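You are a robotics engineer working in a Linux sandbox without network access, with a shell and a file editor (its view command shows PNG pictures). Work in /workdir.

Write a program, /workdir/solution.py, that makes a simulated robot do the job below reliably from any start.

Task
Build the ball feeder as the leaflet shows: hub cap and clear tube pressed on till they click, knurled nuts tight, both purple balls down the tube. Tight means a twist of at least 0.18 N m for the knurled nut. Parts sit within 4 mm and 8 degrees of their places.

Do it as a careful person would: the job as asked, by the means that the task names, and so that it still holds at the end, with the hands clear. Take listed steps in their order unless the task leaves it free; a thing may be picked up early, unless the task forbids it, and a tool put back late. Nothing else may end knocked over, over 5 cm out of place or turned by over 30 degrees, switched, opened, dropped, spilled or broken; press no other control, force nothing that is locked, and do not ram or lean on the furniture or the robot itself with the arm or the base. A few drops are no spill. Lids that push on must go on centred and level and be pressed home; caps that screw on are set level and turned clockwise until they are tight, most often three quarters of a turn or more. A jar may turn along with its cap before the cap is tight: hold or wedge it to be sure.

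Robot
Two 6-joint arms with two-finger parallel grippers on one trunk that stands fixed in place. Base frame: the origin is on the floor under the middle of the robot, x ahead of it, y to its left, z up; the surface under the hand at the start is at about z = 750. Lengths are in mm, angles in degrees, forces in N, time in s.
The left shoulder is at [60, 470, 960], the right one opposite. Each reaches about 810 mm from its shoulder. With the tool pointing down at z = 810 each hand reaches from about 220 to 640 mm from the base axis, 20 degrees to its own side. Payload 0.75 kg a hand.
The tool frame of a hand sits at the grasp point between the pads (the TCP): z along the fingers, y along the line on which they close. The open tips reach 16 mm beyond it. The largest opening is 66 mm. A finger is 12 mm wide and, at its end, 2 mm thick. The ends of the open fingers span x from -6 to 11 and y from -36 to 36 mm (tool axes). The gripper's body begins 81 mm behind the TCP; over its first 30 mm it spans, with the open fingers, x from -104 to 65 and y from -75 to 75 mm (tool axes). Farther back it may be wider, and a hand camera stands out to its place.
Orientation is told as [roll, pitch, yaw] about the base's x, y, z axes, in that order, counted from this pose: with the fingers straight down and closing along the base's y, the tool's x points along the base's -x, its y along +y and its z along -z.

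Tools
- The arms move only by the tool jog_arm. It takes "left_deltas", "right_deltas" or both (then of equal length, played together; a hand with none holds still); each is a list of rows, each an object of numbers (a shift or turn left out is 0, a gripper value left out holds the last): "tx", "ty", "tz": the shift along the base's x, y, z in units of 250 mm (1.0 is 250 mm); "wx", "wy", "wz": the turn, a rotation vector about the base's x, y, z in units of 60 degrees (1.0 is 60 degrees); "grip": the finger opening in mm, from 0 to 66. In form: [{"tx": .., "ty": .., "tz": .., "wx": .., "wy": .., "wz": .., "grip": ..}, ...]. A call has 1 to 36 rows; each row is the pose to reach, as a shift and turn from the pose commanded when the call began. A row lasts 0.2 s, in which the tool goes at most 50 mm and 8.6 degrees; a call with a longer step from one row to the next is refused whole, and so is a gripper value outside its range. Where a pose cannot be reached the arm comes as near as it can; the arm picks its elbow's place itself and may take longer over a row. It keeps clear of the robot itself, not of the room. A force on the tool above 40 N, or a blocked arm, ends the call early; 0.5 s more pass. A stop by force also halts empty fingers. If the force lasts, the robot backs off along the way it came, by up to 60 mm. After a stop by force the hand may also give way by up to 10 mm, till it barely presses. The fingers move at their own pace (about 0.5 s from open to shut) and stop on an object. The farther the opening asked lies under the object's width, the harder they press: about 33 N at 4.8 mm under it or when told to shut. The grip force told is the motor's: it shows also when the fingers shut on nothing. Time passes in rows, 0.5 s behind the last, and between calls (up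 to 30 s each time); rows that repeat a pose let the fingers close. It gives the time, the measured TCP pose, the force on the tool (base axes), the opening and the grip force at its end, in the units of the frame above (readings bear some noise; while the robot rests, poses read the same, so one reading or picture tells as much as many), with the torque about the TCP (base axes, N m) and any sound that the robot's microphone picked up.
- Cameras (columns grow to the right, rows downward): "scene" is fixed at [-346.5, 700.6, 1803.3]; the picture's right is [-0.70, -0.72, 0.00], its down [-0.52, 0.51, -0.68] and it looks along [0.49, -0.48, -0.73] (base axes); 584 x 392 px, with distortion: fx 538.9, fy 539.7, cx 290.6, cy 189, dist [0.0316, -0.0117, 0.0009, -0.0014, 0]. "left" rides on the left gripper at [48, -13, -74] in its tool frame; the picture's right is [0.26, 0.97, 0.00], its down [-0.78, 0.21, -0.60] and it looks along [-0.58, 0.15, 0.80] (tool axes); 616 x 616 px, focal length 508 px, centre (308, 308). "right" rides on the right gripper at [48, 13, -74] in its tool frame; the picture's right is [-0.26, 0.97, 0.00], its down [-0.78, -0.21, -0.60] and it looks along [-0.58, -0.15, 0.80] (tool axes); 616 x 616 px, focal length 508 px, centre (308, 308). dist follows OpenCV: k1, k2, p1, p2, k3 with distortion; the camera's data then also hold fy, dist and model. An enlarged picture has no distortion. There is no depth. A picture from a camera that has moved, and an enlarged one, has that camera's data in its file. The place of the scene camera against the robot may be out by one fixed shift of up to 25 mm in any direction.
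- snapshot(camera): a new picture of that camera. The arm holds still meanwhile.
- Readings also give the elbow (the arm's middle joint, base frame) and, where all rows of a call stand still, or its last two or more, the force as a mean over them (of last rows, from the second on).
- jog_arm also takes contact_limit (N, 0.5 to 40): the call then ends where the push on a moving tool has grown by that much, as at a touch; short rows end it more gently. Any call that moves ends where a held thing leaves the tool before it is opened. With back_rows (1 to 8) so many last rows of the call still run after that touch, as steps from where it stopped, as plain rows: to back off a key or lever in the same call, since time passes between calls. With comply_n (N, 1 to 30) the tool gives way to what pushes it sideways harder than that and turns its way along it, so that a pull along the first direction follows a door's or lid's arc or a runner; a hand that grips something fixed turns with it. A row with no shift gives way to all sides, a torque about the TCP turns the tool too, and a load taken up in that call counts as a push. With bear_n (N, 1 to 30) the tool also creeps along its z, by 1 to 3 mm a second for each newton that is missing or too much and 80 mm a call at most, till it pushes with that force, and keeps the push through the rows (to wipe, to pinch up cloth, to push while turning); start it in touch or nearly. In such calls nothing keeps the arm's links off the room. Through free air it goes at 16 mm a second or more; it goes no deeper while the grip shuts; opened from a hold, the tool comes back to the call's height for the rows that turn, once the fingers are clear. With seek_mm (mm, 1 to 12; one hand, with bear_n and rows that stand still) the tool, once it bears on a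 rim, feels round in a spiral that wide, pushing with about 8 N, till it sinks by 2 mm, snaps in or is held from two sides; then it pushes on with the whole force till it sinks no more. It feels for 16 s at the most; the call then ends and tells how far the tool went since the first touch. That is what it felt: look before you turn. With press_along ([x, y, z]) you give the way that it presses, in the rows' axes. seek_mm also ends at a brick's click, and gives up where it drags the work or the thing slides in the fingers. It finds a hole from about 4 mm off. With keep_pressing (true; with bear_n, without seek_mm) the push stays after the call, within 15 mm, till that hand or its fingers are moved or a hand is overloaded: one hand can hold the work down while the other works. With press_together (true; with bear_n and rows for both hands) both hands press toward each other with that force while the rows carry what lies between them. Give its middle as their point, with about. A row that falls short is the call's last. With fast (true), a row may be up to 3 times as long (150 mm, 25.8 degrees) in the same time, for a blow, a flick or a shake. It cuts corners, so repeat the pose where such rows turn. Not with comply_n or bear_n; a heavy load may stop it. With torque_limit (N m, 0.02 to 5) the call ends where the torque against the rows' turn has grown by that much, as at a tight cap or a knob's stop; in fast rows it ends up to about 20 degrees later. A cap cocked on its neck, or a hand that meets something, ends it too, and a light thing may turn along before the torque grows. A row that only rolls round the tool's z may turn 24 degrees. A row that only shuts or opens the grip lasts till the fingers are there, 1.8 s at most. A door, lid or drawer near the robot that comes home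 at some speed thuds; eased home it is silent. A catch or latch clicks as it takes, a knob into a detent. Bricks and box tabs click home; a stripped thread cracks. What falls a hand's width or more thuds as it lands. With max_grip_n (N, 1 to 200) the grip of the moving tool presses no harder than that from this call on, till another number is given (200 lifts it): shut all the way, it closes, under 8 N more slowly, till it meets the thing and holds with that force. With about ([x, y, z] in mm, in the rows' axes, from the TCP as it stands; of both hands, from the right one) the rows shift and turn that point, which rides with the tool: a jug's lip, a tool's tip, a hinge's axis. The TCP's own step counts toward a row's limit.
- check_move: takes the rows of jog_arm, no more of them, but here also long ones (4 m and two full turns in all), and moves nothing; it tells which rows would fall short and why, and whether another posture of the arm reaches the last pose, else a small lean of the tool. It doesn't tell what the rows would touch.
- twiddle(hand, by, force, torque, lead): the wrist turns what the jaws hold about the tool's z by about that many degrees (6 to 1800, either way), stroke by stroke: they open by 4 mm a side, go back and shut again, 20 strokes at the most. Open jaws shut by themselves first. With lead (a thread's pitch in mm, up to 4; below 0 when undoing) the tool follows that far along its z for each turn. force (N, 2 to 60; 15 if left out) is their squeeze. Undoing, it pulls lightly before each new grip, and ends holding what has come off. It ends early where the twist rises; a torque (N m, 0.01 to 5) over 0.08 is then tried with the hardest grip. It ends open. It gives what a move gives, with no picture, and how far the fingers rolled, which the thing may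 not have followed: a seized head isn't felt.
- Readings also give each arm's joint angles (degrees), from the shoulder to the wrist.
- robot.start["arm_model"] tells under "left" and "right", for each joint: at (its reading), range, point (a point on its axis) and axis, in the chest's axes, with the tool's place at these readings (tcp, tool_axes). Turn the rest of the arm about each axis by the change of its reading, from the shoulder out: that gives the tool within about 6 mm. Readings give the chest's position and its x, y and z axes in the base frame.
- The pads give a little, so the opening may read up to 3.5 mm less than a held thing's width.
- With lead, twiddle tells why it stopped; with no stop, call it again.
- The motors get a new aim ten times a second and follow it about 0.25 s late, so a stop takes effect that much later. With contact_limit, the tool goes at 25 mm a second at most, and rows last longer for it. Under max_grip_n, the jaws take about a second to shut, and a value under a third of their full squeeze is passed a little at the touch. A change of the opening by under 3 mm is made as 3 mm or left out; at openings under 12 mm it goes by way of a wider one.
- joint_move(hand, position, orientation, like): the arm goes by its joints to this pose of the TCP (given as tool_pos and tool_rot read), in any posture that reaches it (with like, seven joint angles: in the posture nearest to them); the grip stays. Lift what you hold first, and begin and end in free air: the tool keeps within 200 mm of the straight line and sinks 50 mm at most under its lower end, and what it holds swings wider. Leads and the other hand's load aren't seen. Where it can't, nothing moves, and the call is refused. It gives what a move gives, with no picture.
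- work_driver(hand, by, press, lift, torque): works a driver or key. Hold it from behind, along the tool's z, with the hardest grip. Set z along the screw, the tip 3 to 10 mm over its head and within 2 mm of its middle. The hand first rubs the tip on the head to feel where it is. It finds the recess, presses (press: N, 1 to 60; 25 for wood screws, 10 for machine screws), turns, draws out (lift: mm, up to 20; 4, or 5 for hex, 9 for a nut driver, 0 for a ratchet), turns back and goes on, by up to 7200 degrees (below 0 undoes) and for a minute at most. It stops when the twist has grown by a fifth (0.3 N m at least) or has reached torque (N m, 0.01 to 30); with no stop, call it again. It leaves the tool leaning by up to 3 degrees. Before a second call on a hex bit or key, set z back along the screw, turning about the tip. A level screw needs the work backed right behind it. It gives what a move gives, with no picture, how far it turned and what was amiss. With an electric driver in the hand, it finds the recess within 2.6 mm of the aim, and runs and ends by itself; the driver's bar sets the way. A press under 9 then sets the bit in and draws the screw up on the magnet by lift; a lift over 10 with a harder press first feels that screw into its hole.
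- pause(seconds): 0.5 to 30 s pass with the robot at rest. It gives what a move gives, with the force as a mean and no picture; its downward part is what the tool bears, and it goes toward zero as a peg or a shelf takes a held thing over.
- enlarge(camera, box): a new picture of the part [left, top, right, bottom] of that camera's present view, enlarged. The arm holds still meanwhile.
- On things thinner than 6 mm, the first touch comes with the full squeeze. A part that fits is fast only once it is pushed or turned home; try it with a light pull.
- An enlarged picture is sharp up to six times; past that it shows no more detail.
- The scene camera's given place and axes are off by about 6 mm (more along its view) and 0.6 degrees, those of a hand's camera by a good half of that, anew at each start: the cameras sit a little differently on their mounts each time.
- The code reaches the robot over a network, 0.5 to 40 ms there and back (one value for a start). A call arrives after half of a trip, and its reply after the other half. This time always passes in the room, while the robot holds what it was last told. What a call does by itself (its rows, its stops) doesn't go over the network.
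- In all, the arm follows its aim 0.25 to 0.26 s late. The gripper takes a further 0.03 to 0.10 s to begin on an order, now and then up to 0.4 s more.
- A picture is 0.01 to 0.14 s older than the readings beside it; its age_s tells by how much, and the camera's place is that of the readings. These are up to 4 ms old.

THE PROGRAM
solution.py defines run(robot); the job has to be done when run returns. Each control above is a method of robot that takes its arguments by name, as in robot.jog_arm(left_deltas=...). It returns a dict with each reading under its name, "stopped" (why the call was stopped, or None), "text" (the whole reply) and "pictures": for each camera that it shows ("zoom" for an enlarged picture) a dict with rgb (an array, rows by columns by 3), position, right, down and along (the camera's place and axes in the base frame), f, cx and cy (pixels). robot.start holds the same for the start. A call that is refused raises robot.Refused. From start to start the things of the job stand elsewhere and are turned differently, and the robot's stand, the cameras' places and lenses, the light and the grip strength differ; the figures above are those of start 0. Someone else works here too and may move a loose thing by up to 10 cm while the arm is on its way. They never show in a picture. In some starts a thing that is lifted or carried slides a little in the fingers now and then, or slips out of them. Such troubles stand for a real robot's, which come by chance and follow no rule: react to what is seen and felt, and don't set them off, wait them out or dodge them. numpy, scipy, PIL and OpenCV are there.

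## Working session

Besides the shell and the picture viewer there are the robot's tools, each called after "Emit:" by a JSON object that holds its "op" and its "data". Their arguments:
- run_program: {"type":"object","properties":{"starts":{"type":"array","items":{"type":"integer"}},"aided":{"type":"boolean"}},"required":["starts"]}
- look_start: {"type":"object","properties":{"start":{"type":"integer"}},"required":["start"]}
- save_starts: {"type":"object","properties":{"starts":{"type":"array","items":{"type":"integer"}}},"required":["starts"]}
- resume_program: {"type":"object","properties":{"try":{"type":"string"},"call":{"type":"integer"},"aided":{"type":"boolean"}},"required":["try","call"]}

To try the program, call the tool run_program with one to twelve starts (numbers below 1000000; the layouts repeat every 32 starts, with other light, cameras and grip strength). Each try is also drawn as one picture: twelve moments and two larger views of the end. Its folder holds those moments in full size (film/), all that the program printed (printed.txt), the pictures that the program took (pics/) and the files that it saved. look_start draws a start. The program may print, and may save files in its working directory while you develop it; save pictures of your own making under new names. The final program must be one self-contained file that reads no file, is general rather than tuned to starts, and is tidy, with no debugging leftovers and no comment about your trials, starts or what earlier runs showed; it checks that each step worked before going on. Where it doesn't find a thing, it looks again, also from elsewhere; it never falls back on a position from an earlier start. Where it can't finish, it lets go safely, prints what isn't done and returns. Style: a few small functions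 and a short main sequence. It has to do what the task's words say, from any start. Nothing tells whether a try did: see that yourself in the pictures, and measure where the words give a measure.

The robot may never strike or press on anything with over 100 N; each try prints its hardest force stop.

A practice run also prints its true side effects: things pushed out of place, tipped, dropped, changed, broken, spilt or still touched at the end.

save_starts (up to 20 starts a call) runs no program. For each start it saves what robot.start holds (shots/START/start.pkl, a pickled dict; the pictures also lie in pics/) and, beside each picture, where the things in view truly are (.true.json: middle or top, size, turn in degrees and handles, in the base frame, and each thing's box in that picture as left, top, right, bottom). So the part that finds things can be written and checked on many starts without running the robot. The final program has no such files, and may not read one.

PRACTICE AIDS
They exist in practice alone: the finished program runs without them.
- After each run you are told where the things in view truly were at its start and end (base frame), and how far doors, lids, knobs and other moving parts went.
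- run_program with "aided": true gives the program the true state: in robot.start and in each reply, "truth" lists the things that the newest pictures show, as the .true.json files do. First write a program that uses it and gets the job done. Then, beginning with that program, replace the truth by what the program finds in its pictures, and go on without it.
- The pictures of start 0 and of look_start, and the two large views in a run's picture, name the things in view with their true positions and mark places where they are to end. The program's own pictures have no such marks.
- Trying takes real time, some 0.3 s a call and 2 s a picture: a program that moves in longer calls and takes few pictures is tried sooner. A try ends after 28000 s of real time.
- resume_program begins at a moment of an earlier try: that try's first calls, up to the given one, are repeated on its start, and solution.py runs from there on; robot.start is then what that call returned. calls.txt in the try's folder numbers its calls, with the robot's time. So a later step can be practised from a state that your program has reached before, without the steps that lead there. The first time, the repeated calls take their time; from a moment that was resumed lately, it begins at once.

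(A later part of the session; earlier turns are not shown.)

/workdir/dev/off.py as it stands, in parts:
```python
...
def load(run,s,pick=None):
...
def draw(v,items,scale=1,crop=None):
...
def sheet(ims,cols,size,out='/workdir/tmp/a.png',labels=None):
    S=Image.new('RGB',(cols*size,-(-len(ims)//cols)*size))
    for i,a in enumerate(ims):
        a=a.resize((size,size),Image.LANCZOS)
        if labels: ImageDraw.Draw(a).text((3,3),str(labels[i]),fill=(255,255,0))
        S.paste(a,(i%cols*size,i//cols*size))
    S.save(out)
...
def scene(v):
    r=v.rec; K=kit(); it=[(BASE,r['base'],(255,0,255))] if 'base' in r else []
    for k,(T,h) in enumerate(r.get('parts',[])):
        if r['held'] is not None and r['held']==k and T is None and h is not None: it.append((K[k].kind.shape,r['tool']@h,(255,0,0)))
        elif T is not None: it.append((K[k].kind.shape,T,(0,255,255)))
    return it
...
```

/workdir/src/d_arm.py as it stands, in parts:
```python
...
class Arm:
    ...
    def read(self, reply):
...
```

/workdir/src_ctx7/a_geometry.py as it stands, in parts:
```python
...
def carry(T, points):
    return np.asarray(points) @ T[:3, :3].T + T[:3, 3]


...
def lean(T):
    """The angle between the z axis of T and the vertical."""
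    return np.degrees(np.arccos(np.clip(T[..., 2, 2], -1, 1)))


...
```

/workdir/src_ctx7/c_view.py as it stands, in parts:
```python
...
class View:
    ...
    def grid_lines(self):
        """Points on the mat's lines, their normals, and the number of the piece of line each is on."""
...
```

```bash
cd /workdir && awk '/===== tube/{f=1} f' runs/023_start2/log.txt | grep -v " look \| other \| base \[" | cut -c1-170 | head -75
```

```text
 649 1148.7 ===== tube
 654 1160.3 search tube 0.77 [ -26.4 -163.1   12.3] 90 |
 654 1160.3 plan tube cost 2.6 [('right', 0, 'tilts', [40, 50], array([ 25., -18.,  84.]))]
 656 1167.0    track 0.78 [-1.2   1.58 -0.07  0.35  0.01 -0.31]
 658 1168.7    track 0.75 [-1.34  1.39 -1.87  0.5   0.06 -0.07]
 660 1172.1    line_up 0.45 [0.28 0.35 0.05] [-0.18  0.01 -0.08]
 661 1173.2    closed 24.4 26.4 moved [ 0.16  0.17  0.53 -0.1   0.2   0.01]
 664 1181.8    hold 0.58 [ 0.31 -0.1  -0.52 -0.04 -0.3   0.05] gap 24.4
 666 1183.6    hold 0.57 [ 0.36 -0.11 -0.45 -0.01 -0.22  0.02] gap 24.4
 667 1186.3    line_up 3.35 [3.26 0.75 1.79] [ 0.17 -0.28 -0.02]
 668 1189.9    line_up 2.95 [-2.88 -0.66 -3.81] [-0.5   0.42  0.06]
 669 1193.6    line_up 1.57 [-0.67  1.42  1.47] [-0.1   0.02  0.15]
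 670 1197.6    line_up 0.34 [ 0.05 -0.33 -0.97] [-0.21  0.06  0.02]
 670 1197.6    lower [-0.09  0.18  8.95] led 0.0 [0.5 0.6 1. ]
 671 1198.9    lower [0.8  0.98 3.49] led 5.5 [-0.1 -0.8  8.2]
 671 1198.9    RIM [ 0.73  1.6   6.59  0.88  0.14 -0.29] (0, 0)
 675 1203.2    hold 0.58 [ 0.35 -0.17 -0.01  0.05  0.04 -0.07] gap 24.4
 676 1206.0    line_up 1.14 [ 1.03  0.48 -1.31] [ 0.08  0.48 -0.12]
 677 1209.1    line_up 1.01 [0.7  0.73 3.13] [ 0.07 -0.43  0.1 ]
 678 1213.0    line_up 0.89 [-0.83  0.3  -0.7 ] [-0.21 -0.07  0.15]
 679 1217.0    line_up 1.58 [-1.32  0.85 -1.15] [ 0.    0.34 -0.18]
 680 1220.9    line_up 0.68 [-0.38  0.57 -0.18] [ 0.05 -0.36  0.16]
 681 1224.8    lower [ 0.15 -0.53  8.35] led 0.0 [-1.1 -0.5  1.4]
 682 1226.2    lower [0.78 0.08 3.55] led 5.6 [ 1.8 -2.   5.3]
 683 1227.3    lower [1.44 1.34 3.48] led 11.0 [-2.1 -3.5  8.3]
 683 1227.3    RIM [ 1.57  1.87  6.56  0.74 -0.09 -0.6 ] (0, 0)
 687 1232.2    hold 0.60 [ 0.42 -0.03 -0.3   0.01  0.74 -0.01] gap 24.4
 688 1234.2    line_up 1.67 [1.17 1.18 3.07] [ 0.64 -0.15  0.1 ]
 689 1238.1    line_up 0.24 [0.21 0.12 0.27] [-0.28 -0.18  0.07]
 689 1238.1    lower [-0.08 -0.32  7.69] led 0.0 [0.8 0.5 0.4]
 690 1239.4    lower [1.44 0.75 4.62] led 6.6 [ 0.1 -1.4  6.4]
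 691 1240.8    lower [2.46 1.3  4.45] led 13.1 [-0.1 -1.7 10.5]
 691 1240.8    RIM [ 2.43  2.36  7.64  1.5   0.17 -0.73] (0, 0)
 701 1263.5    hold 0.62 [ 0.47  0.02  0.13  0.    0.57 -0.01] gap 24.4
 703 1265.0    hold 0.59 [ 0.63  0.01  0.09 -0.01  0.3   0.01] gap 24.4
 704 1266.5    line_up 1.89 [-1.41 -1.26 -4.93] [-0.14  0.5  -0.08]
 705 1270.1    line_up 3.05 [2.9  0.93 1.64] [ 0.33 -0.23 -0.05]
 706 1274.0    line_up 2.02 [ 1.91 -0.64  0.49] [ 0.17  0.03 -0.47]
 707 1277.9    line_up 0.59 [ 0.01 -0.59  0.09] [-0.09  0.31  0.03]
 708 1281.9    line_up 0.58 [0.22 0.53 1.5 ] [ 0.13 -0.27  0.14]
 709 1285.8    lower [-0.28 -0.43  5.92] led 0.0 [-5.1 -3.   0.2]
 710 1287.1    lower [0.32 1.11 4.48] led 6.5 [ 0.2 -0.7  6. ]
 711 1288.3    lower [1.19 1.48 4.4 ] led 12.9 [-0.6 -1.   8.1]
 711 1288.3    RIM [ 1.02  2.33  7.55  1.18  0.33 -0.51] (0, 0)
 715 1293.5    hold 0.59 [ 0.64  0.02  0.21 -0.01  0.12  0.01] gap 24.4
 716 1295.2    line_up 1.69 [0.76 1.51 2.77] [ 0.36 -0.21  0.03]
 717 1299.1    line_up 0.46 [ 0.28  0.36 -0.17] [ 0.21 -0.03 -0.06]
 717 1299.1    lower [-0.25 -0.21  8.19] led 0.0 [-0.7 -1.3  1. ]
 718 1300.5    lower [0.38 0.59 4.42] led 6.4 [ 0.6 -0.8  5.1]
 719 1301.6    lower [1.1  1.24 4.36] led 12.8 [-0.8 -3.2  8.4]
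 719 1301.6    RIM [ 1.05  1.95  7.48  0.98  0.15 -0.45] (0.9, 0)
 723 1306.2    hold 0.59 [ 0.71  0.03  0.1  -0.04  0.06  0.04] gap 24.4
 724 1308.5    line_up 1.66 [1.3  1.04 1.26] [ 0.34  0.09 -0.09]
 725 1312.4    line_up 3.06 [ 2.57 -1.66  1.33] [ 0.03 -0.39 -0.35]
 726 1316.4    line_up 0.38 [-0.18  0.33  0.03] [-0.01  0.35  0.3 ]
 726 1316.4    lower [-0.1  -0.34  7.97] led 0.0 [1.2 0.4 1.6]
 727 1317.7    lower [0.6  0.06 4.5 ] led 6.5 [-4.5 -4.5  5.7]
 728 1318.8    lower [1.68 1.1  4.44] led 12.9 [-0.3 -2.2  9. ]
 728 1318.8    RIM [ 1.91  1.83  7.56  1.   -0.21 -0.62] (-0.5, 0.8)
 732 1323.1    hold 0.58 [ 0.74  0.04  0.14 -0.04  0.27  0.04] gap 24.4
 733 1325.8    line_up 0.78 [ 0.73  0.28 -2.28] [-0.33  0.36 -0.1 ]
 734 1328.8    line_up 0.31 [ 0.31  0.03 -0.24] [ 0.06 -0.04 -0.15]
 734 1328.8    lower [-0.26  0.01  8.25] led 0.0 [1.  0.4 1.4]
 735 1330.1    lower [0.93 0.49 4.29] led 6.3 [ 0.8 -0.8  6.8]
 736 1331.2    lower [1.58 1.26 4.3 ] led 12.6 [-1.8 -2.5  9.5]
 736 1331.2    RIM [ 1.58  2.01  7.43  1.05  0.07 -0.43] (-0.5, -0.8)
 746 1353.5    hold 0.61 [ 0.68  0.05  0.3  -0.02  0.61  0.02] gap 24.4
 748 1355.0    hold 0.60 [ 0.83  0.06  0.09 -0.05  0.35  0.06] gap 24.4
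 749 1356.5    line_up 3.27 [-3.09 -1.08 -5.31] [-0.37  0.45  0.31]
 750 1360.1    line_up 2.90 [2.3  1.77 1.39] [-0.09 -0.36 -0.14]
 751 1363.8    line_up 1.57 [-0.84  1.33  0.4 ] [ 0.38 -0.15  0.17]
 752 1367.7    line_up 0.47 [-0.41 -0.22 -0.61] [-0.17  0.03 -0.01]
 752 1367.7    lower [0.39 0.1  8.59] led 0.0 [1.7 1.4 0.7]
 753 1369.1    lower [0.24 0.9  4.41] led 6.4 [-2.  -3.1  6.1]
 754 1370.2    lower [1.45 2.14 4.35] led 12.8 [-0.8 -3.7  9.5]
```

```bash
cd /workdir && export OMP_NUM_THREADS=1 && python3 - <<'E'
exec(open('dev/off.py').read())
rec,V=load(23,2,lambda k,r:r['n'] in (666,675,703,732))
ims=[]
for v in V:
    ims.append(draw(v,scene(v),3,crop=(carry(v.rec['parts'][5][0],(0,0,45)),110)))
for v in V[:2]:
    ims.append(draw(v,[],3,crop=(carry(v.rec['parts'][5][0],(0,0,45)),110)))
sheet(ims,3,600,labels=[v.rec['n'] for v in V]+['','' ])
for n,name,kw,r in rec['calls']:
    if n in (666,675,703,732) and 'truth' in r:
        print(n,[(t['name'],t['centre'],t['tilt'],t['yaw']) for t in r['truth'] if t['name'] in('clear tube','bridge') or 'bridge' in t['name'] or 'base' in t['name']])
for v in V: 
    T=v.rec['tool']@v.rec['parts'][8][1]; print(v.rec['n'],carry(T,(0,0,26)),lean(T),carry(v.rec['parts'][5][0],(0,0,17.5)),v.rec['base'][:3,3])
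E
awk '/===== tube/{f=1} f' runs/023_start2/log.txt | grep "RIM\|left\|TROUBLE\|push\|plan\|review" | cut -c1-120 | awk '{printf "%s | ", $0; if(NR%2==0) print ""}'
```

```text
666 [('tube bridge', [465.0, 41.0, 830.0], 0, 109.0), ('clear tube', [465.0, 38.0, 888.0], 0, -96.0), ('feeder base', [435.0, 31.0, 807.0], 0, -71.0)]
675 [('tube bridge', [465.0, 41.0, 830.0], 0, 109.0), ('clear tube', [466.0, 38.0, 890.0], 0, -96.0), ('feeder base', [435.0, 31.0, 807.0], 0, -71.0)]
703 [('tube bridge', [465.0, 41.0, 830.0], 0, 109.0), ('clear tube', [469.0, 36.0, 886.0], 1, -96.0), ('feeder base', [435.0, 31.0, 807.0], 0, -71.0)]
732 [('tube bridge', [465.0, 41.0, 830.0], 0, 109.0), ('clear tube', [468.0, 37.0, 888.0], 1, -96.0), ('feeder base', [435.0, 31.0, 807.0], 0, -71.0)]
666 [ 23.48 -18.22 130.15] 0.7414069838893944 [ 25.44 -17.59  73.54] [ -4.99 -28.88   0.01]
675 [ 24.06 -17.37 132.66] 0.46448074114438054 [ 25.44 -17.59  73.54] [ -4.99 -28.88   0.01]
703 [ 26.29 -19.31 129.17] 0.6222001756947917 [ 25.71 -17.26  73.53] [ -4.74 -28.52   0.01]
732 [ 24.97 -18.9  131.55] 0.7166754559562176 [ 25.71 -17.26  73.53] [ -4.74 -28.52   0.01]
 654 1160.3 plan tube cost 2.6 [('right', 0, 'tilts', [40, 50], array([ 25., -18.,  84.]))] |  671 1198.9    RIM [ 0.73  1.6   6.59  0.88  0.14 -0.29] (0, 0) | 
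 683 1227.3    RIM [ 1.57  1.87  6.56  0.74 -0.09 -0.6 ] (0, 0) |  691 1240.8    RIM [ 2.43  2.36  7.64  1.5   0.17 -0.73] (0, 0) | 
 711 1288.3    RIM [ 1.02  2.33  7.55  1.18  0.33 -0.51] (0, 0) |  719 1301.6    RIM [ 1.05  1.95  7.48  0.98  0.15 -0.45] (0.9, 0) | 
 728 1318.8    RIM [ 1.91  1.83  7.56  1.   -0.21 -0.62] (-0.5, 0.8) |  736 1331.2    RIM [ 1.58  2.01  7.43  1.05  0.07 -0.43] (-0.5, -0.8) | 
 754 1370.2    RIM [ 1.57  3.15  7.51  1.41 -0.1  -0.44] (0, 0) |  766 1398.9    RIM [ 1.17  2.12  7.27  0.81 -0.21 -0.53] (1.1, 1.1) | 
 778 1427.7    RIM [ 1.26  3.06  7.63  1.51 -0.09 -0.26] (-1.1, 1.1) |  790 1456.9    RIM [ 2.6   1.47  7.26  0.83 -0.15 -0.78] (-1.1, -1.1) | 
 798 1470.0    RIM [ 1.83  2.18  7.45  1.14  0.01 -0.52] (1.1, -1.1) |  805 1482.8 TROUBLE the tube does not go in | 
 826 1523.2 plan tube cost 2.4 [('right', 0, 'tilts', [40, 50], array([ 25., -17.,  84.]))] |  845 1561.2    RIM [ 1.98  2.49  6.26  1.24 -0.27 -0.46] (0, 0) | 
 854 1577.9    RIM [ 1.56  3.18  6.58  1.36 -0.32 -0.23] (0, 0) |  862 1590.6    RIM [ 2.09  1.76  6.7   0.96 -0.18 -0.19] (0, 0) | 
 882 1638.0    RIM [ 0.85  2.25  6.9   1.01 -0.27 -0.02] (0, 0) |  891 1655.4    RIM [ 1.18  1.56  6.56  1.13 -0.02 -0.22] (0.9, 0) | 
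 902 1680.7    RIM [ 0.11  1.23  6.5   0.73  0.24 -0.22] (-0.5, 0.8) |  915 1711.3    RIM [ 2.23  3.69  6.55  1.61 -0.3  -0.51] (-0.5, -0.8) | 
 933 1750.7    RIM [ 1.5   2.22  6.75  1.16 -0.14 -0.07] (0, 0) |  943 1769.2    RIM [ 2.04  2.74  6.3   1.51 -0.16 -0.36] (1.1, 1.1) | 
 953 1789.9    RIM [ 0.42  0.87  6.36  0.92  0.25 -0.24] (-1.1, 1.1) |  963 1807.5    RIM [ 0.86  3.15  6.58  1.51 -0.16 -0.29] (-1.1, -1.1) | 
 975 1835.9    RIM [ 0.23  2.68  6.86  1.33  0.   -0.22] (1.1, -1.1) |  982 1848.5 TROUBLE the tube does not go in | 
1002 1887.9 plan tube cost 2.5 [('right', 1, 'tilts', [40, 50], array([ 25., -15.,  84.]))] | 1024 1939.5    RIM [ 1.87  2.12  7.1   1.03  0.24 -0.66] (0, 0) | 
1035 1964.6    RIM [ 2.64  2.12  6.98  0.92 -0.09 -0.52] (0, 0) | 1043 1977.7    RIM [ 0.74  2.17  6.77  1.06 -0.19 -0.3 ] (0, 0) | 
1061 2018.7    RIM [ 0.49  1.56  6.79  0.88  0.19 -0.39] (0, 0) | 1068 2027.7    RIM [ 1.27  2.79  7.17  1.02 -0.06 -0.5 ] (0.9, 0) | 
1080 2056.2    RIM [ 2.15  1.67  7.17  1.   -0.15 -0.5 ] (-0.5, 0.8) | 1092 2084.5    RIM [ 1.41  2.54  7.08  1.13 -0.2  -0.71] (-0.5, -0.8) | 
1114 2135.4    left 0.7 [-4.5 -6.4 11.4] | 1115 2136.6    push 8 [ 24.37 -20.65 134.39] [-5.3 -6.5  9.7] | 
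1116 2137.7    push 13 [ 24.29 -20.75 134.29] [ 1.3  0.1 12.3] | 1117 2138.9    push 18 [ 24.21 -20.85 134.21] [-2.8 -1.7 15.6] | 
1118 2140.0    push 23 [ 23.91 -21.13 133.58] [-2.  -1.7 20.5] | 1125 2149.7    review 0.52 met 0.84 [-0.9  -1.47 -0.6  -0.11 -0.09  0.13] [-0.96 -1.42 -0.56 -0.01 -0.01  0.06] | 
1130 2162.3 plan ball cost 3.3 [('left', 0, 'tilts', [10, 10], array([ 24., -16., 135.]))] | 1150 2199.0    left -3.5 [ 4.5 -5.5  4.4] | 
1157 2209.3 plan ball cost 3.0 [('left', 0, 'tilts', [10, 10], array([ 24., -16., 135.]))] | 1176 2241.7    left -0.1 [ 4.2 -4.   1. ] | 
```

View /workdir/tmp/a.png

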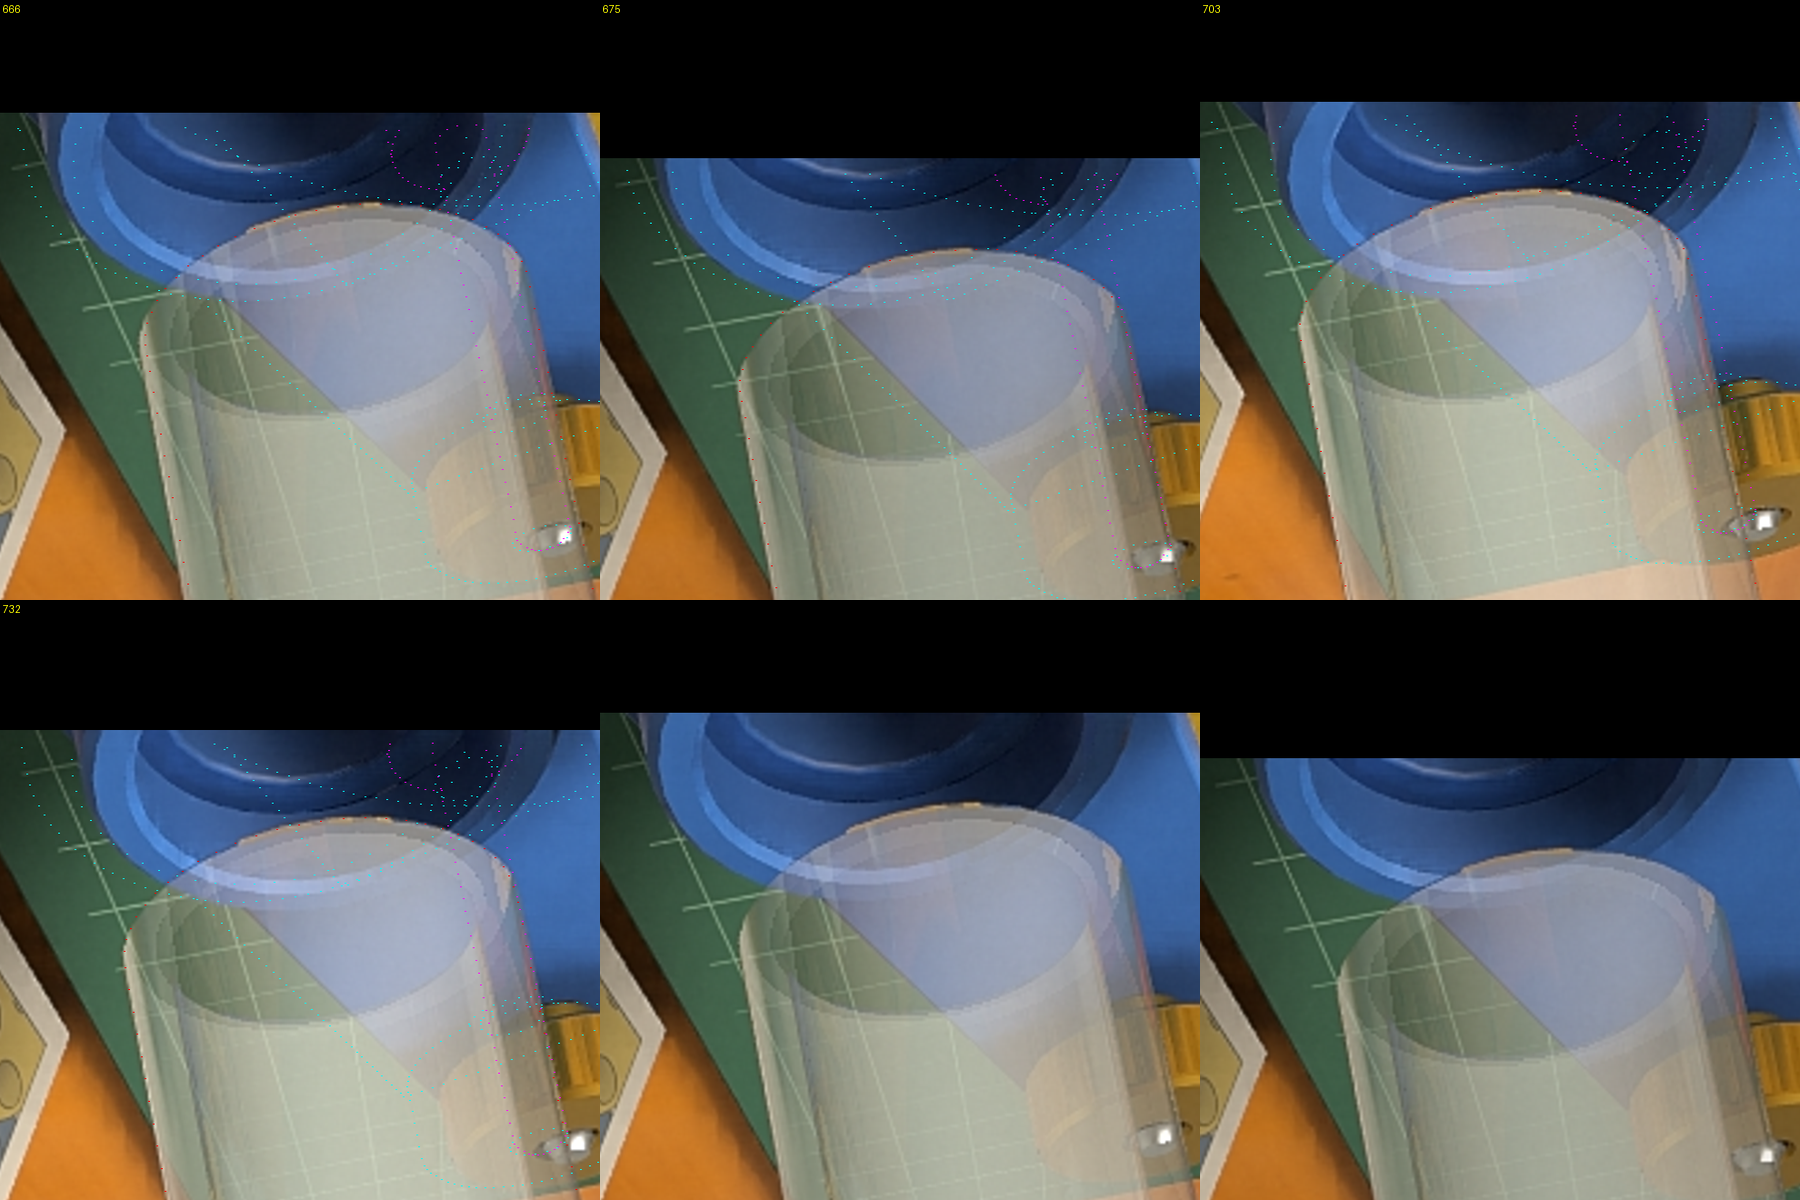

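```bash
cd /workdir && awk '$1>=640 && $1<=705' runs/023_start2/log.txt | grep " look \| base \[\|review" | cut -c1-170; export OMP_NUM_THREADS=1 && python3 - <<'E'
exec(open('dev/off.py').read())
rec,V=load(23,2,lambda k,r:r['n'] in (664,666,696,698))
sheet([draw(v,scene(v),1) for v in V],2,800,labels=[v.rec['n'] for v in V])
for v in V: print(v.rec['n'],v.angles,len(v.grid_lines()[0]))
E
```

```text
 647 1145.8    look [-2.58  1.26  0.26  0.36  0.25  0.18]
 649 1148.7    look [-3.45  3.87 -0.4  -0.02  0.08  0.13]
 649 1148.7    base [ 0.17  0.01 -0.02] at [ 15.25 -15.36  -1.01] met 0.28
 649 1148.7    base [-4.57 -4.51  6.02] at [ 10.5  -19.87   5.02] met 0.25
 649 1148.7    base [-20.07 -13.52  20.26] at [ -4.99 -28.88  19.27] met 0.65
 649 1148.7    base [-20.07 -13.52  20.26] at [ -4.99 -28.88  19.27] met 0.65
 649 1148.7    base [-95.66  53.91 -39.47] at [-80.59  38.55 -40.46] met 0.22
 649 1148.7    review 0.72 met 0.83 [-0.13  0.   -6.    0.45  1.9  -0.16] [-0.02 -0.01 -5.97  0.    0.01  0.  ]
 652 1157.2    look [-3.2   3.38  0.16 -0.    0.08  0.08]
 654 1160.3    look [-3.09  3.62  0.34  0.01 -0.03  0.11]
 656 1167.0    look [-3.12  2.57 -0.08  0.28  0.03  0.06]
 658 1168.7    look [-2.31  2.04  0.29  0.01  0.03  0.03]
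 664 1181.8    look [-2.96  2.59 -0.09  0.07  0.03  0.01]
 666 1183.6    look [-2.51  2.84  0.1  -0.02  0.    0.03]
 675 1203.2    look [-2.41  2.31  0.   -0.   -0.04 -0.03]
 687 1232.2    look [-1.74  1.96 -0.22 -0.03 -0.05 -0.09]
 696 1250.7    look [-3.13  1.78  0.04  0.26  0.09  0.19]
 698 1253.5    look [-3.68  3.38 -0.05 -0.04  0.08  0.07]
 698 1253.5    base [ 0.25  0.36 -0.05] at [ -4.74 -28.52  19.22] met 0.67
 698 1253.5    base [0.33 0.49 0.01] at [ -4.66 -28.39  19.27] met 0.64
 698 1253.5    base [ 0.32  0.4  -0.04] at [ -4.67 -28.48  19.23] met 0.66
 698 1253.5    base [ 0.32  0.4  -0.04] at [ -4.67 -28.48  19.23] met 0.66
 698 1253.5    base [ 0.32  0.4  -0.04] at [ -4.67 -28.48  19.23] met 0.66
 701 1263.5    look [-1.38  1.13 -0.27  0.01 -0.06 -0.05]
 703 1265.0    look [-0.81  0.78 -0.25 -0.   -0.05 -0.05]
664 [ 40.02  54.06  44.16  44.17  64.77 -76.02] 1259
666 [ 40.56  50.36  53.98  47.33  57.78 -80.54] 1135
696 [-52.21  37.44  53.47  -1.28  87.97 -32.95] 2649
698 [-45.11  39.29  48.78  -3.52  91.72  39.01] 3896
```

View /workdir/tmp/a.png

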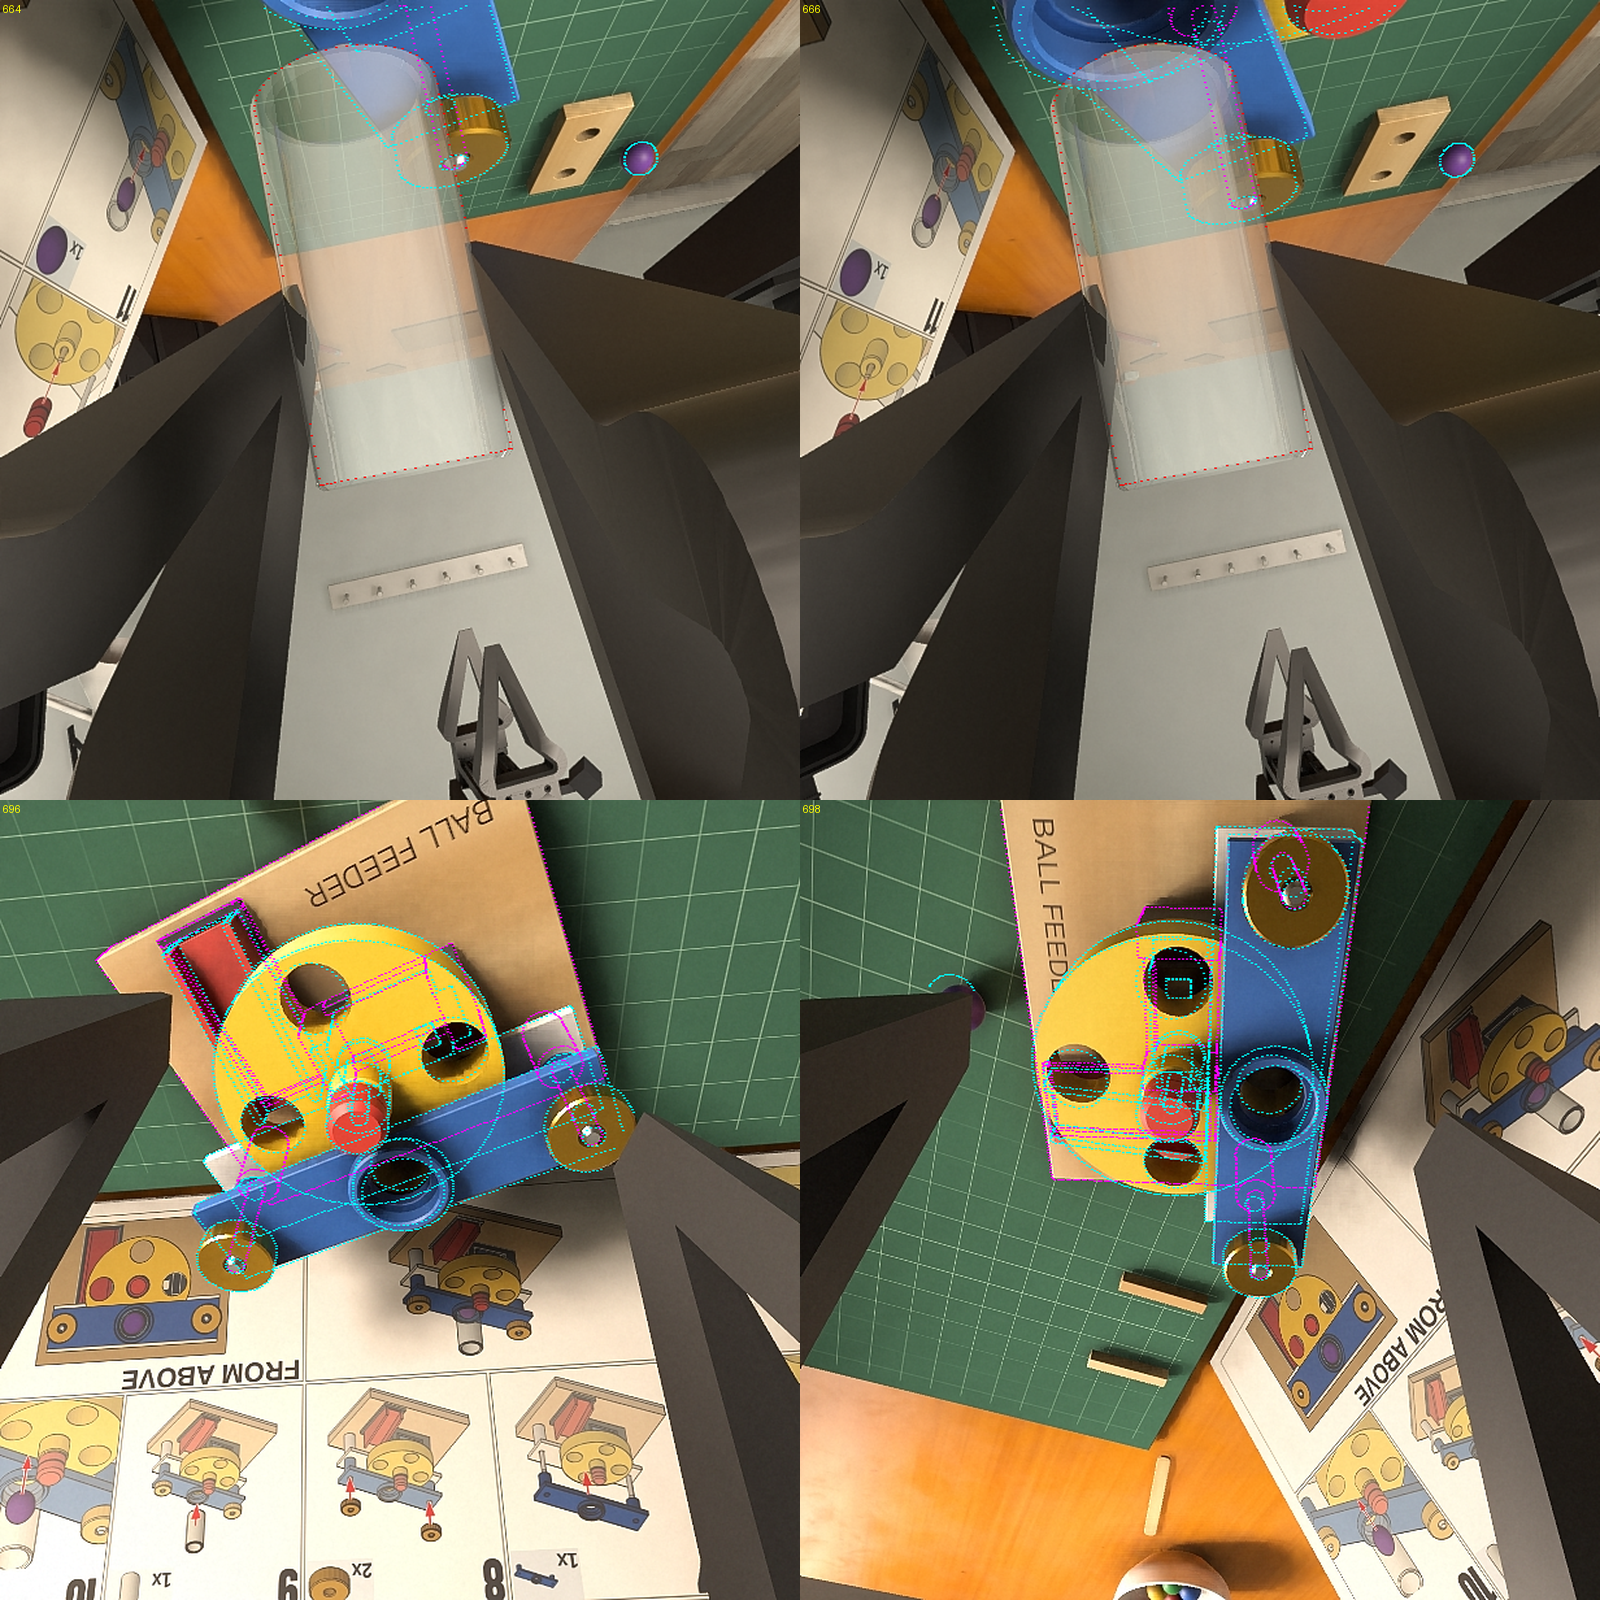

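```bash
cd /workdir && export OMP_NUM_THREADS=1 && python3 - <<'E'
import re,pickle,glob
for d in sorted(glob.glob('runs/02[13]_start*')+glob.glob('runs/018_start*')):
    o=[]
    for l in open(d+'/log.txt'):
        m=re.match(r'\s*(\d+)\s+\S+\s+look \[(.*)\]',l)
        if m:
            x=list(map(float,m.group(2).split()))
            if abs(x[0])+abs(x[1])>1.6 and int(m.group(1))>50: o.append('%s:%.0f,%.0f'%(m.group(1),x[0],x[1]))
    print(d,len(o),' '.join(o[:22]))
rec=pickle.load(open('runs/023_start2/rec.pkl','rb')); last={}
for n,name,kw,r in rec['calls']:
    for t in r.get('truth',[]):
        k=t['name']
        if any(w in k for w in('board','mat','tray','leaflet','rest','stick')):
            c=(tuple(t['centre']),t['yaw'])
            if c not in last.setdefault(k,[]): last[k].append(c); print(n,k,c,t['size'])
E
```

```text
runs/018_start1 4 91:-1,-1 459:-1,-1 468:-0,1 483:-1,-1
runs/018_start10 39 162:1,-1 281:-1,-1 648:-1,-1 650:-1,-1 688:-1,-1 863:-1,-1 865:-2,-1 867:-1,-1 879:-1,-2 883:-1,-1 885:-2,-1 887:-2,-1 889:-0,-1 891:-1,-1 893:-1,-1 903:-1,-1 912:-1,-1 929:2,2 931:-2,-1 933:-2,-1 935:-2,-1 940:-1,-1
runs/018_start12 1 643:-1,-1
runs/018_start14 1 72:0,1
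runs/018_start2 2 249:1,-1 291:1,-1
runs/018_start6 38 936:-1,-0 938:-2,-0 942:-2,-0 947:-1,-0 951:-2,0 953:-2,-0 959:-1,-1 961:1,-3 969:-1,-1 971:-2,-1 1020:-1,-1 1022:-1,-1 1029:-1,1 1033:-1,-1 1040:-2,-0 1044:-1,-1 1064:-1,-1 1070:-1,-1 1096:-1,-1 1110:-1,-1 1125:-1,-1 1132:-1,-0
runs/021_start0 0 
runs/021_start4 15 77:2,2 79:-1,-1 271:-1,-1 280:-1,-1 290:-1,-1 298:-1,-1 307:-1,-1 315:-1,-1 323:-1,-1 348:-1,-1 356:-1,-1 364:-1,-1 372:-1,-1 392:-1,-2 394:-1,-2
runs/021_start5 4 84:-1,-1 129:-1,-1 309:-1,-1 311:-2,-1
runs/021_start6 2 586:-1,2 588:-2,2
runs/021_start7 0 
runs/021_start8 1 274:-1,1
runs/023_start0 0 
runs/023_start11 2 351:-1,-1 620:-0,-1
runs/023_start12 23 431:-1,1 433:-1,2 436:-1,2 438:-1,1 440:-1,1 466:-1,1 468:-2,0 593:-2,-0 596:-2,1 598:-2,0 600:-2,1 602:-2,0 643:-2,1 645:-2,0 647:-1,1 657:-1,2 659:-1,1 667:-2,1 669:-2,0 671:-2,1 679:-1,1 681:-1,1
runs/023_start14 31 529:-1,1 532:-1,1 536:-1,2 545:-1,2 547:-1,1 555:-1,1 557:-2,-0 559:-1,1 711:-1,-1 713:-2,-1 715:-2,1 717:-2,-0 719:-1,-1 721:-1,-1 757:-2,-1 759:-2,0 780:-1,-0 782:-2,-1 785:-2,0 787:-2,-0 789:-2,-0 791:-2,-0
runs/023_start2 63 217:-1,-1 219:-1,-1 420:-1,1 425:-1,1 445:-1,1 647:-3,1 649:-3,4 652:-3,3 654:-3,4 656:-3,3 658:-2,2 664:-3,3 666:-3,3 675:-2,2 687:-2,2 696:-3,2 698:-4,3 701:-1,1 741:-3,2 743:-3,4 803:-3,1 805:-3,3
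runs/023_start6 11 170:-1,-1 250:-1,-1 300:-1,-1 330:-1,-1 364:-1,-1 444:-1,-1 488:-1,-1 524:-1,-1 568:-1,-1 598:-1,-1 626:-1,-1
runs/023_start7 15 189:-0,1 211:-1,-1 267:1,-1 269:0,-1 281:-1,1 296:-1,1 332:1,-1 358:-0,-1 366:-1,1 380:-1,1 392:-1,1 406:-1,1 440:1,-1 442:1,-1 448:-1,1
1 green work board ((390.0, 60.0, 757.0), -90.0) [680.0, 250.0, 15.0]
1 ball feeder leaflet ((622.0, 30.0, 883.0), -90.0) [420.0, 193.0, 265.0]
1 craft stick ((545.0, -350.0, 751.0), -78.0) [114.0, 10.0, 2.0]
335 green work board ((391.0, 60.0, 757.0), -90.0) [680.0, 250.0, 15.0]
356 green work board ((391.0, 59.0, 757.0), -90.0) [680.0, 250.0, 15.0]
477 green work board ((392.0, 59.0, 757.0), -90.0) [680.0, 250.0, 15.0]
498 green work board ((392.0, 58.0, 757.0), -90.0) [680.0, 250.0, 15.0]
549 green work board ((393.0, 58.0, 757.0), -90.0) [680.0, 250.0, 15.0]
570 green work board ((393.0, 57.0, 757.0), -90.0) [680.0, 250.0, 15.0]
613 green work board ((394.0, 57.0, 757.0), -90.0) [680.0, 250.0, 15.0]
627 green work board ((394.0, 56.0, 757.0), -90.0) [680.0, 250.0, 15.0]
```

```bash
cd /workdir
grep "stroke " runs/023_start*/log.txt runs/022_start*/log.txt runs/021_start*/log.txt | cut -c1-150; awk '$1>=445 && $1<=530' runs/023_start2/log.txt | grep "gripped\|turned\|opened" | cut -c1-170 | head -24; echo; awk '$1>=160 && $1<=180' runs/023_start7/log.txt | grep -v " look \| other \| base \[" | cut -c1-200
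```

```text
runs/023_start12/log.txt: 284  527.6 stroke 0.85 left tilt 10 yaws 10 -120 sweep 130 [-53.  49.  49.   7.  79. -61. -47.  51.  46. -12.  82.  78.]
runs/023_start12/log.txt: 468  851.8 stroke 0.44 right tilt 0 yaws 180 10 sweep 170 [  46.   38.   70.   -0.   72. -133.   45.   39.   68.   -0.   73.
runs/023_start14/log.txt: 408  806.6 stroke 0.44 left tilt 0 yaws 360 190 sweep 170 [-49.  44.  58.   3.  78. -49. -49.  43.  60.   3.  77. 121.]
runs/023_start14/log.txt: 557 1087.6 stroke 0.44 right tilt 0 yaws 180 10 sweep 170 [  50.   47.   53.   -2.   80. -133.   49.   49.   50.   -2.   82.
runs/023_start2/log.txt: 292  552.1 stroke 0.44 left tilt 0 yaws 360 190 sweep 170 [-39.  42.  61.  -2.  75. -40. -40.  41.  63.  -2.  74. 130.]
runs/023_start2/log.txt: 447  823.2 stroke 1.49 left tilt 25 yaws 360 270 sweep 90 [-55.  53.  45.  20.  67. -61. -42.  50.  50. -22.  62.  54.]
runs/022_start6/log.txt: 207    0.0 stroke 2.33 left tilt 40 yaws 350 300 sweep 50 [-46.  54.  48.  27.  50. -55. -35.  50.  56. -28.  40.  36.]
runs/021_start4/log.txt: 157  320.3 stroke 1.45 right tilt 25 yaws 90 0 sweep 90 [ 42.  50.  51.  23.  64. -55.  54.  53.  46. -19.  69.  60.]
runs/021_start5/log.txt: 129  247.6 stroke 1.40 right tilt 20 yaws 90 0 sweep 90 [ 37.  53.  44.  19.  70. -55.  47.  51.  47. -14.  67.  53.]
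runs/021_start6/log.txt: 207  413.1 stroke 2.33 left tilt 40 yaws 350 300 sweep 50 [-46.  54.  48.  27.  50. -55. -35.  50.  56. -28.  40.  36.]
runs/021_start7/log.txt: 147  289.6 stroke 0.44 right tilt 0 yaws 180 10 sweep 170 [  46.   41.   64.    3.   75. -131.   46.   42.   62.    3.   76. 
runs/021_start8/log.txt: 140  288.0 stroke 0.44 left tilt 0 yaws 360 190 sweep 170 [-42.  35.  74.  -3.  71. -42. -43.  34.  76.  -3.  70. 128.]
 455  840.8    gripped 24.4 26.6 [-2.   4.4  0.7] [-0.14 -0.1  -0.07] moved [-0.11  0.08 -0.1 ]
 456  844.9    turned  {'comply_n': 2, 'torque_limit': 0.3} [-0.52 -2.19 -1.64] [-8.1  8.4 10. ] [-0.07 -0.06  0.04] about nut 0.07
 458  846.9    opened 46.5 [ 1.98 -4.94 -0.97] [ 1.5 -0.6  0.9]
 462  851.9    gripped 24.4 27.1 [ 5.7 -6.6 -0.8] [0.06 0.   0.02] moved [-0.3   0.17  0.09]
 463  855.9    turned  {'comply_n': 2, 'torque_limit': 0.3} [-0.67 -1.83 -1.14] [-7.4  7.2  7.9] [ 0.06 -0.27  0.02] about nut 0.04
 465  857.9    opened 46.5 [ 0.57 -3.64  0.02] [-0.2 -0.2  0.1]
 469  863.0    gripped 24.4 26.8 [ 6.3 -9.6  0.5] [ 0.21 -0.01  0.06] moved [-0.34  0.12 -0.16]
 470  866.9    turned  {'comply_n': 2, 'torque_limit': 0.3} [-0.57 -0.88 -1.17] [-9.4  9.7  9.9] [ 0.07 -0.15  0.03] about nut 0.05
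 472  869.1    opened 46.5 [ 2.01 -2.63 -0.12] [-4.9  3.6 -0.8]
 476  874.0    gripped 24.4 27.5 [  7.4 -10.5   0.5] [0.25 0.04 0.04] moved [-0.12  0.35  0.08]
 477  878.1    turned  {'comply_n': 2, 'torque_limit': 0.3} [-0.4  -1.35 -1.14] [-9.1  9.   8.2] [ 0.   -0.24  0.05] about nut 0.08
 479  880.1    opened 46.5 [ 1.44 -3.93  0.02] [-0.1 -0.6  0.6]
 483  884.6    gripped 24.4 26.5 [ 5.5 -7.7  0. ] [ 0.01 -0.04 -0.01] moved [-0.41  0.26  0.29]
 484  888.6    turned  {'comply_n': 2, 'torque_limit': 0.3} [-0.49 -0.76 -0.78] [-7.   7.4  7.7] [ 0.1  -0.16  0.05] about nut 0.07
 486  890.6    opened 46.5 [ 0.54 -3.    0.27] [-1.3  1.4  0.8]
 490  895.1    gripped 24.4 26.6 [ 6.3 -9.1  0.7] [0.23 0.02 0.09] moved [ 0.08 -0.04 -0.14]
 491  899.1    turned  {'comply_n': 2, 'torque_limit': 0.3} [-0.42 -1.5  -1.31] [-9.   7.9  7.9] [ 0.02 -0.24  0.06] about nut 0.08
 493  901.2    opened 46.5 [ 0.32 -3.18 -0.35] [-3.3  2.9 -0.1]
 497  905.7    gripped 24.4 26.9 [ 4.1 -7.1  0.2] [ 0.17 -0.09  0.01] moved [-0.6  -0.21 -0.14]
 498  909.6    turned  {'comply_n': 2, 'torque_limit': 0.3} [-0.49 -1.17 -1.03] [-8.5  9.6  8.9] [ 0.1  -0.08  0.01] about nut 0.03
 500  911.7    opened 46.5 [ 0.97 -3.14  2.4 ] [-1.1  0.6  0.9]
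 504  916.7    gripped 24.4 26.9 [ 2.  -1.8 -0.8] [-0.13 -0.19 -0.04] moved [-0.46  0.42  0.14]
 505  920.6    turned  {'comply_n': 2, 'torque_limit': 0.3} [-0.55 -1.56 -1.01] [-9.8 11.5  8.6] [ 0.09 -0.12  0.04] about nut 0.08
 507  922.7    opened 46.5 [ 2.04 -3.35  1.16] [-4.3  2.8  0.1]

 164  303.2 search wheel 0.83 [ 33.  323.1   0.5] 0 |
 164  303.2 plan wheel cost 1.6 [('left', 5, 'tilts', [40, 40], array([ 0., -0., 57.]))]
 166  307.8    track 0.84 [ 0.4  -0.01  0.1   0.18  0.37  0.39]
 167  309.5     jog_arm {} | stops so far: 1, the hardest at 49 N | stopped in row 5 (left hand): the force on the tool passed its limit at 49 N (the readings are from after the stop); the commanded p
 167  309.5 TROUBLE the left arm: stopped in row 5 (left hand): the force on the tool passed its limit at 49 N (the readings are from after the stop); the commanded pose is now the measured one
 168  311.0     pause {'seconds': 1} | stops so far: 1, the hardest at 49 N
 169  312.2     jog_arm {} | stops so far: 1, the hardest at 49 N
 170  313.7     pause {'seconds': 1} | stops so far: 1, the hardest at 49 N
 171  314.9     jog_arm {} | stops so far: 1, the hardest at 49 N
 172  318.0     jog_arm {} | stops so far: 1, the hardest at 49 N
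 174  320.9     jog_arm {} | stops so far: 1, the hardest at 49 N
 175  320.9 ===== wheel
 176  323.7     jog_arm {} | stops so far: 1, the hardest at 49 N
 178  326.8     jog_arm {} | stops so far: 1, the hardest at 49 N
 179  326.8 search wheel 0.83 [ 33.  323.3   0.8] 0 |
 179  326.8 plan wheel cost 1.6 [('left', 5, 'tilts', [40, 40], array([-0.,  0., 57.]))]
 180  333.8     jog_arm {} | stops so far: 1, the hardest at 49 N
```

```bash
cd /workdir && export OMP_NUM_THREADS=1 && python3 - <<'E'
exec(open('dev/off.py').read())
rec,V=load(23,7,lambda k,r:r['n'] in (166,182,184))
for n,name,kw,r in rec['calls']:
    if n in (165,166,167,168,169,180,181,182,183,184,185,186):
        print(n,name,r['left_tool_pos'],r['left_tool_rot'],r['left_contact_force'],r['left_ft_torque'],r['left_joint angles'] if 'left_joint angles' in r else '',r['left_elbow'])
    if n==167: print(r['text'][:600]); print(kw)
    if n==166: print([(t['name'],t['centre'],t['size']) for t in r['truth']])
sheet([draw(v,scene(v),1) for v in V],3,500,labels=[v.rec['n'] for v in V])
E
awk '$1>=179 && $1<=192' runs/023_start7/log.txt | grep -v "stops so far" | cut -c1-200
```

```text
165 jog_arm [466.5, 205.9, 854.6] [4.7, 39.3, 38.0] [-10.0, 1.3, 14.1] [1.22, -1.76, 0.6] [21.1, 50.4, 0.0, 58.3, 30.3, 97.2, 54.2] [310.9, 373.1, 1104.8]
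 179  326.8    look [ 0.08 -1.07  0.18  0.14  0.04  0.04]
 179  326.8 search wheel 0.83 [ 33.  323.3   0.8] 0 |
 179  326.8 plan wheel cost 1.6 [('left', 5, 'tilts', [40, 40], array([-0.,  0., 57.]))]
 181  333.8    look [-0.44 -1.07  0.16  0.28  0.02 -0.06]
 181  333.8    track 0.87 [ 0.12 -0.29 -0.2   0.1   0.25 -0.41]
 183  335.7    look [-0.16  0.21  0.01 -0.06 -0.05 -0.02]
 183  335.7    track 0.91 [ 0.05  0.01 -0.03  0.02  0.02  0.01]
 185  338.8    line_up 0.16 [-0.01  0.16  1.18] [ 0.37 -0.03 -0.07]
 186  339.9    closed 19.1 23.6 moved [-0.2  -0.26  0.49  0.04  0.09  0.08]
 189  346.1    look [-0.49  1.44 -0.55 -0.2  -0.13  0.12]
 189  346.1    hold 0.80 [-0.57  0.01  0.04 -0.05  0.07  0.02] gap 19.1
 189  346.1    other 0.80
 191  347.6    look [-0.51  0.76 -0.46 -0.15 -0.02  0.06]
 191  347.6    hold 0.83 [-0.61  0.02  0.05 -0.06  0.    0.03] gap 19.1
 191  347.6    other 0.83
 192  350.0    line_up 2.03 [ 1.22  1.58 -4.73] [0.48 0.59 0.06]Traceback (most recent call last):
  File "<stdin>", line 5, in <module>
KeyError: 'left_tool_pos'
```

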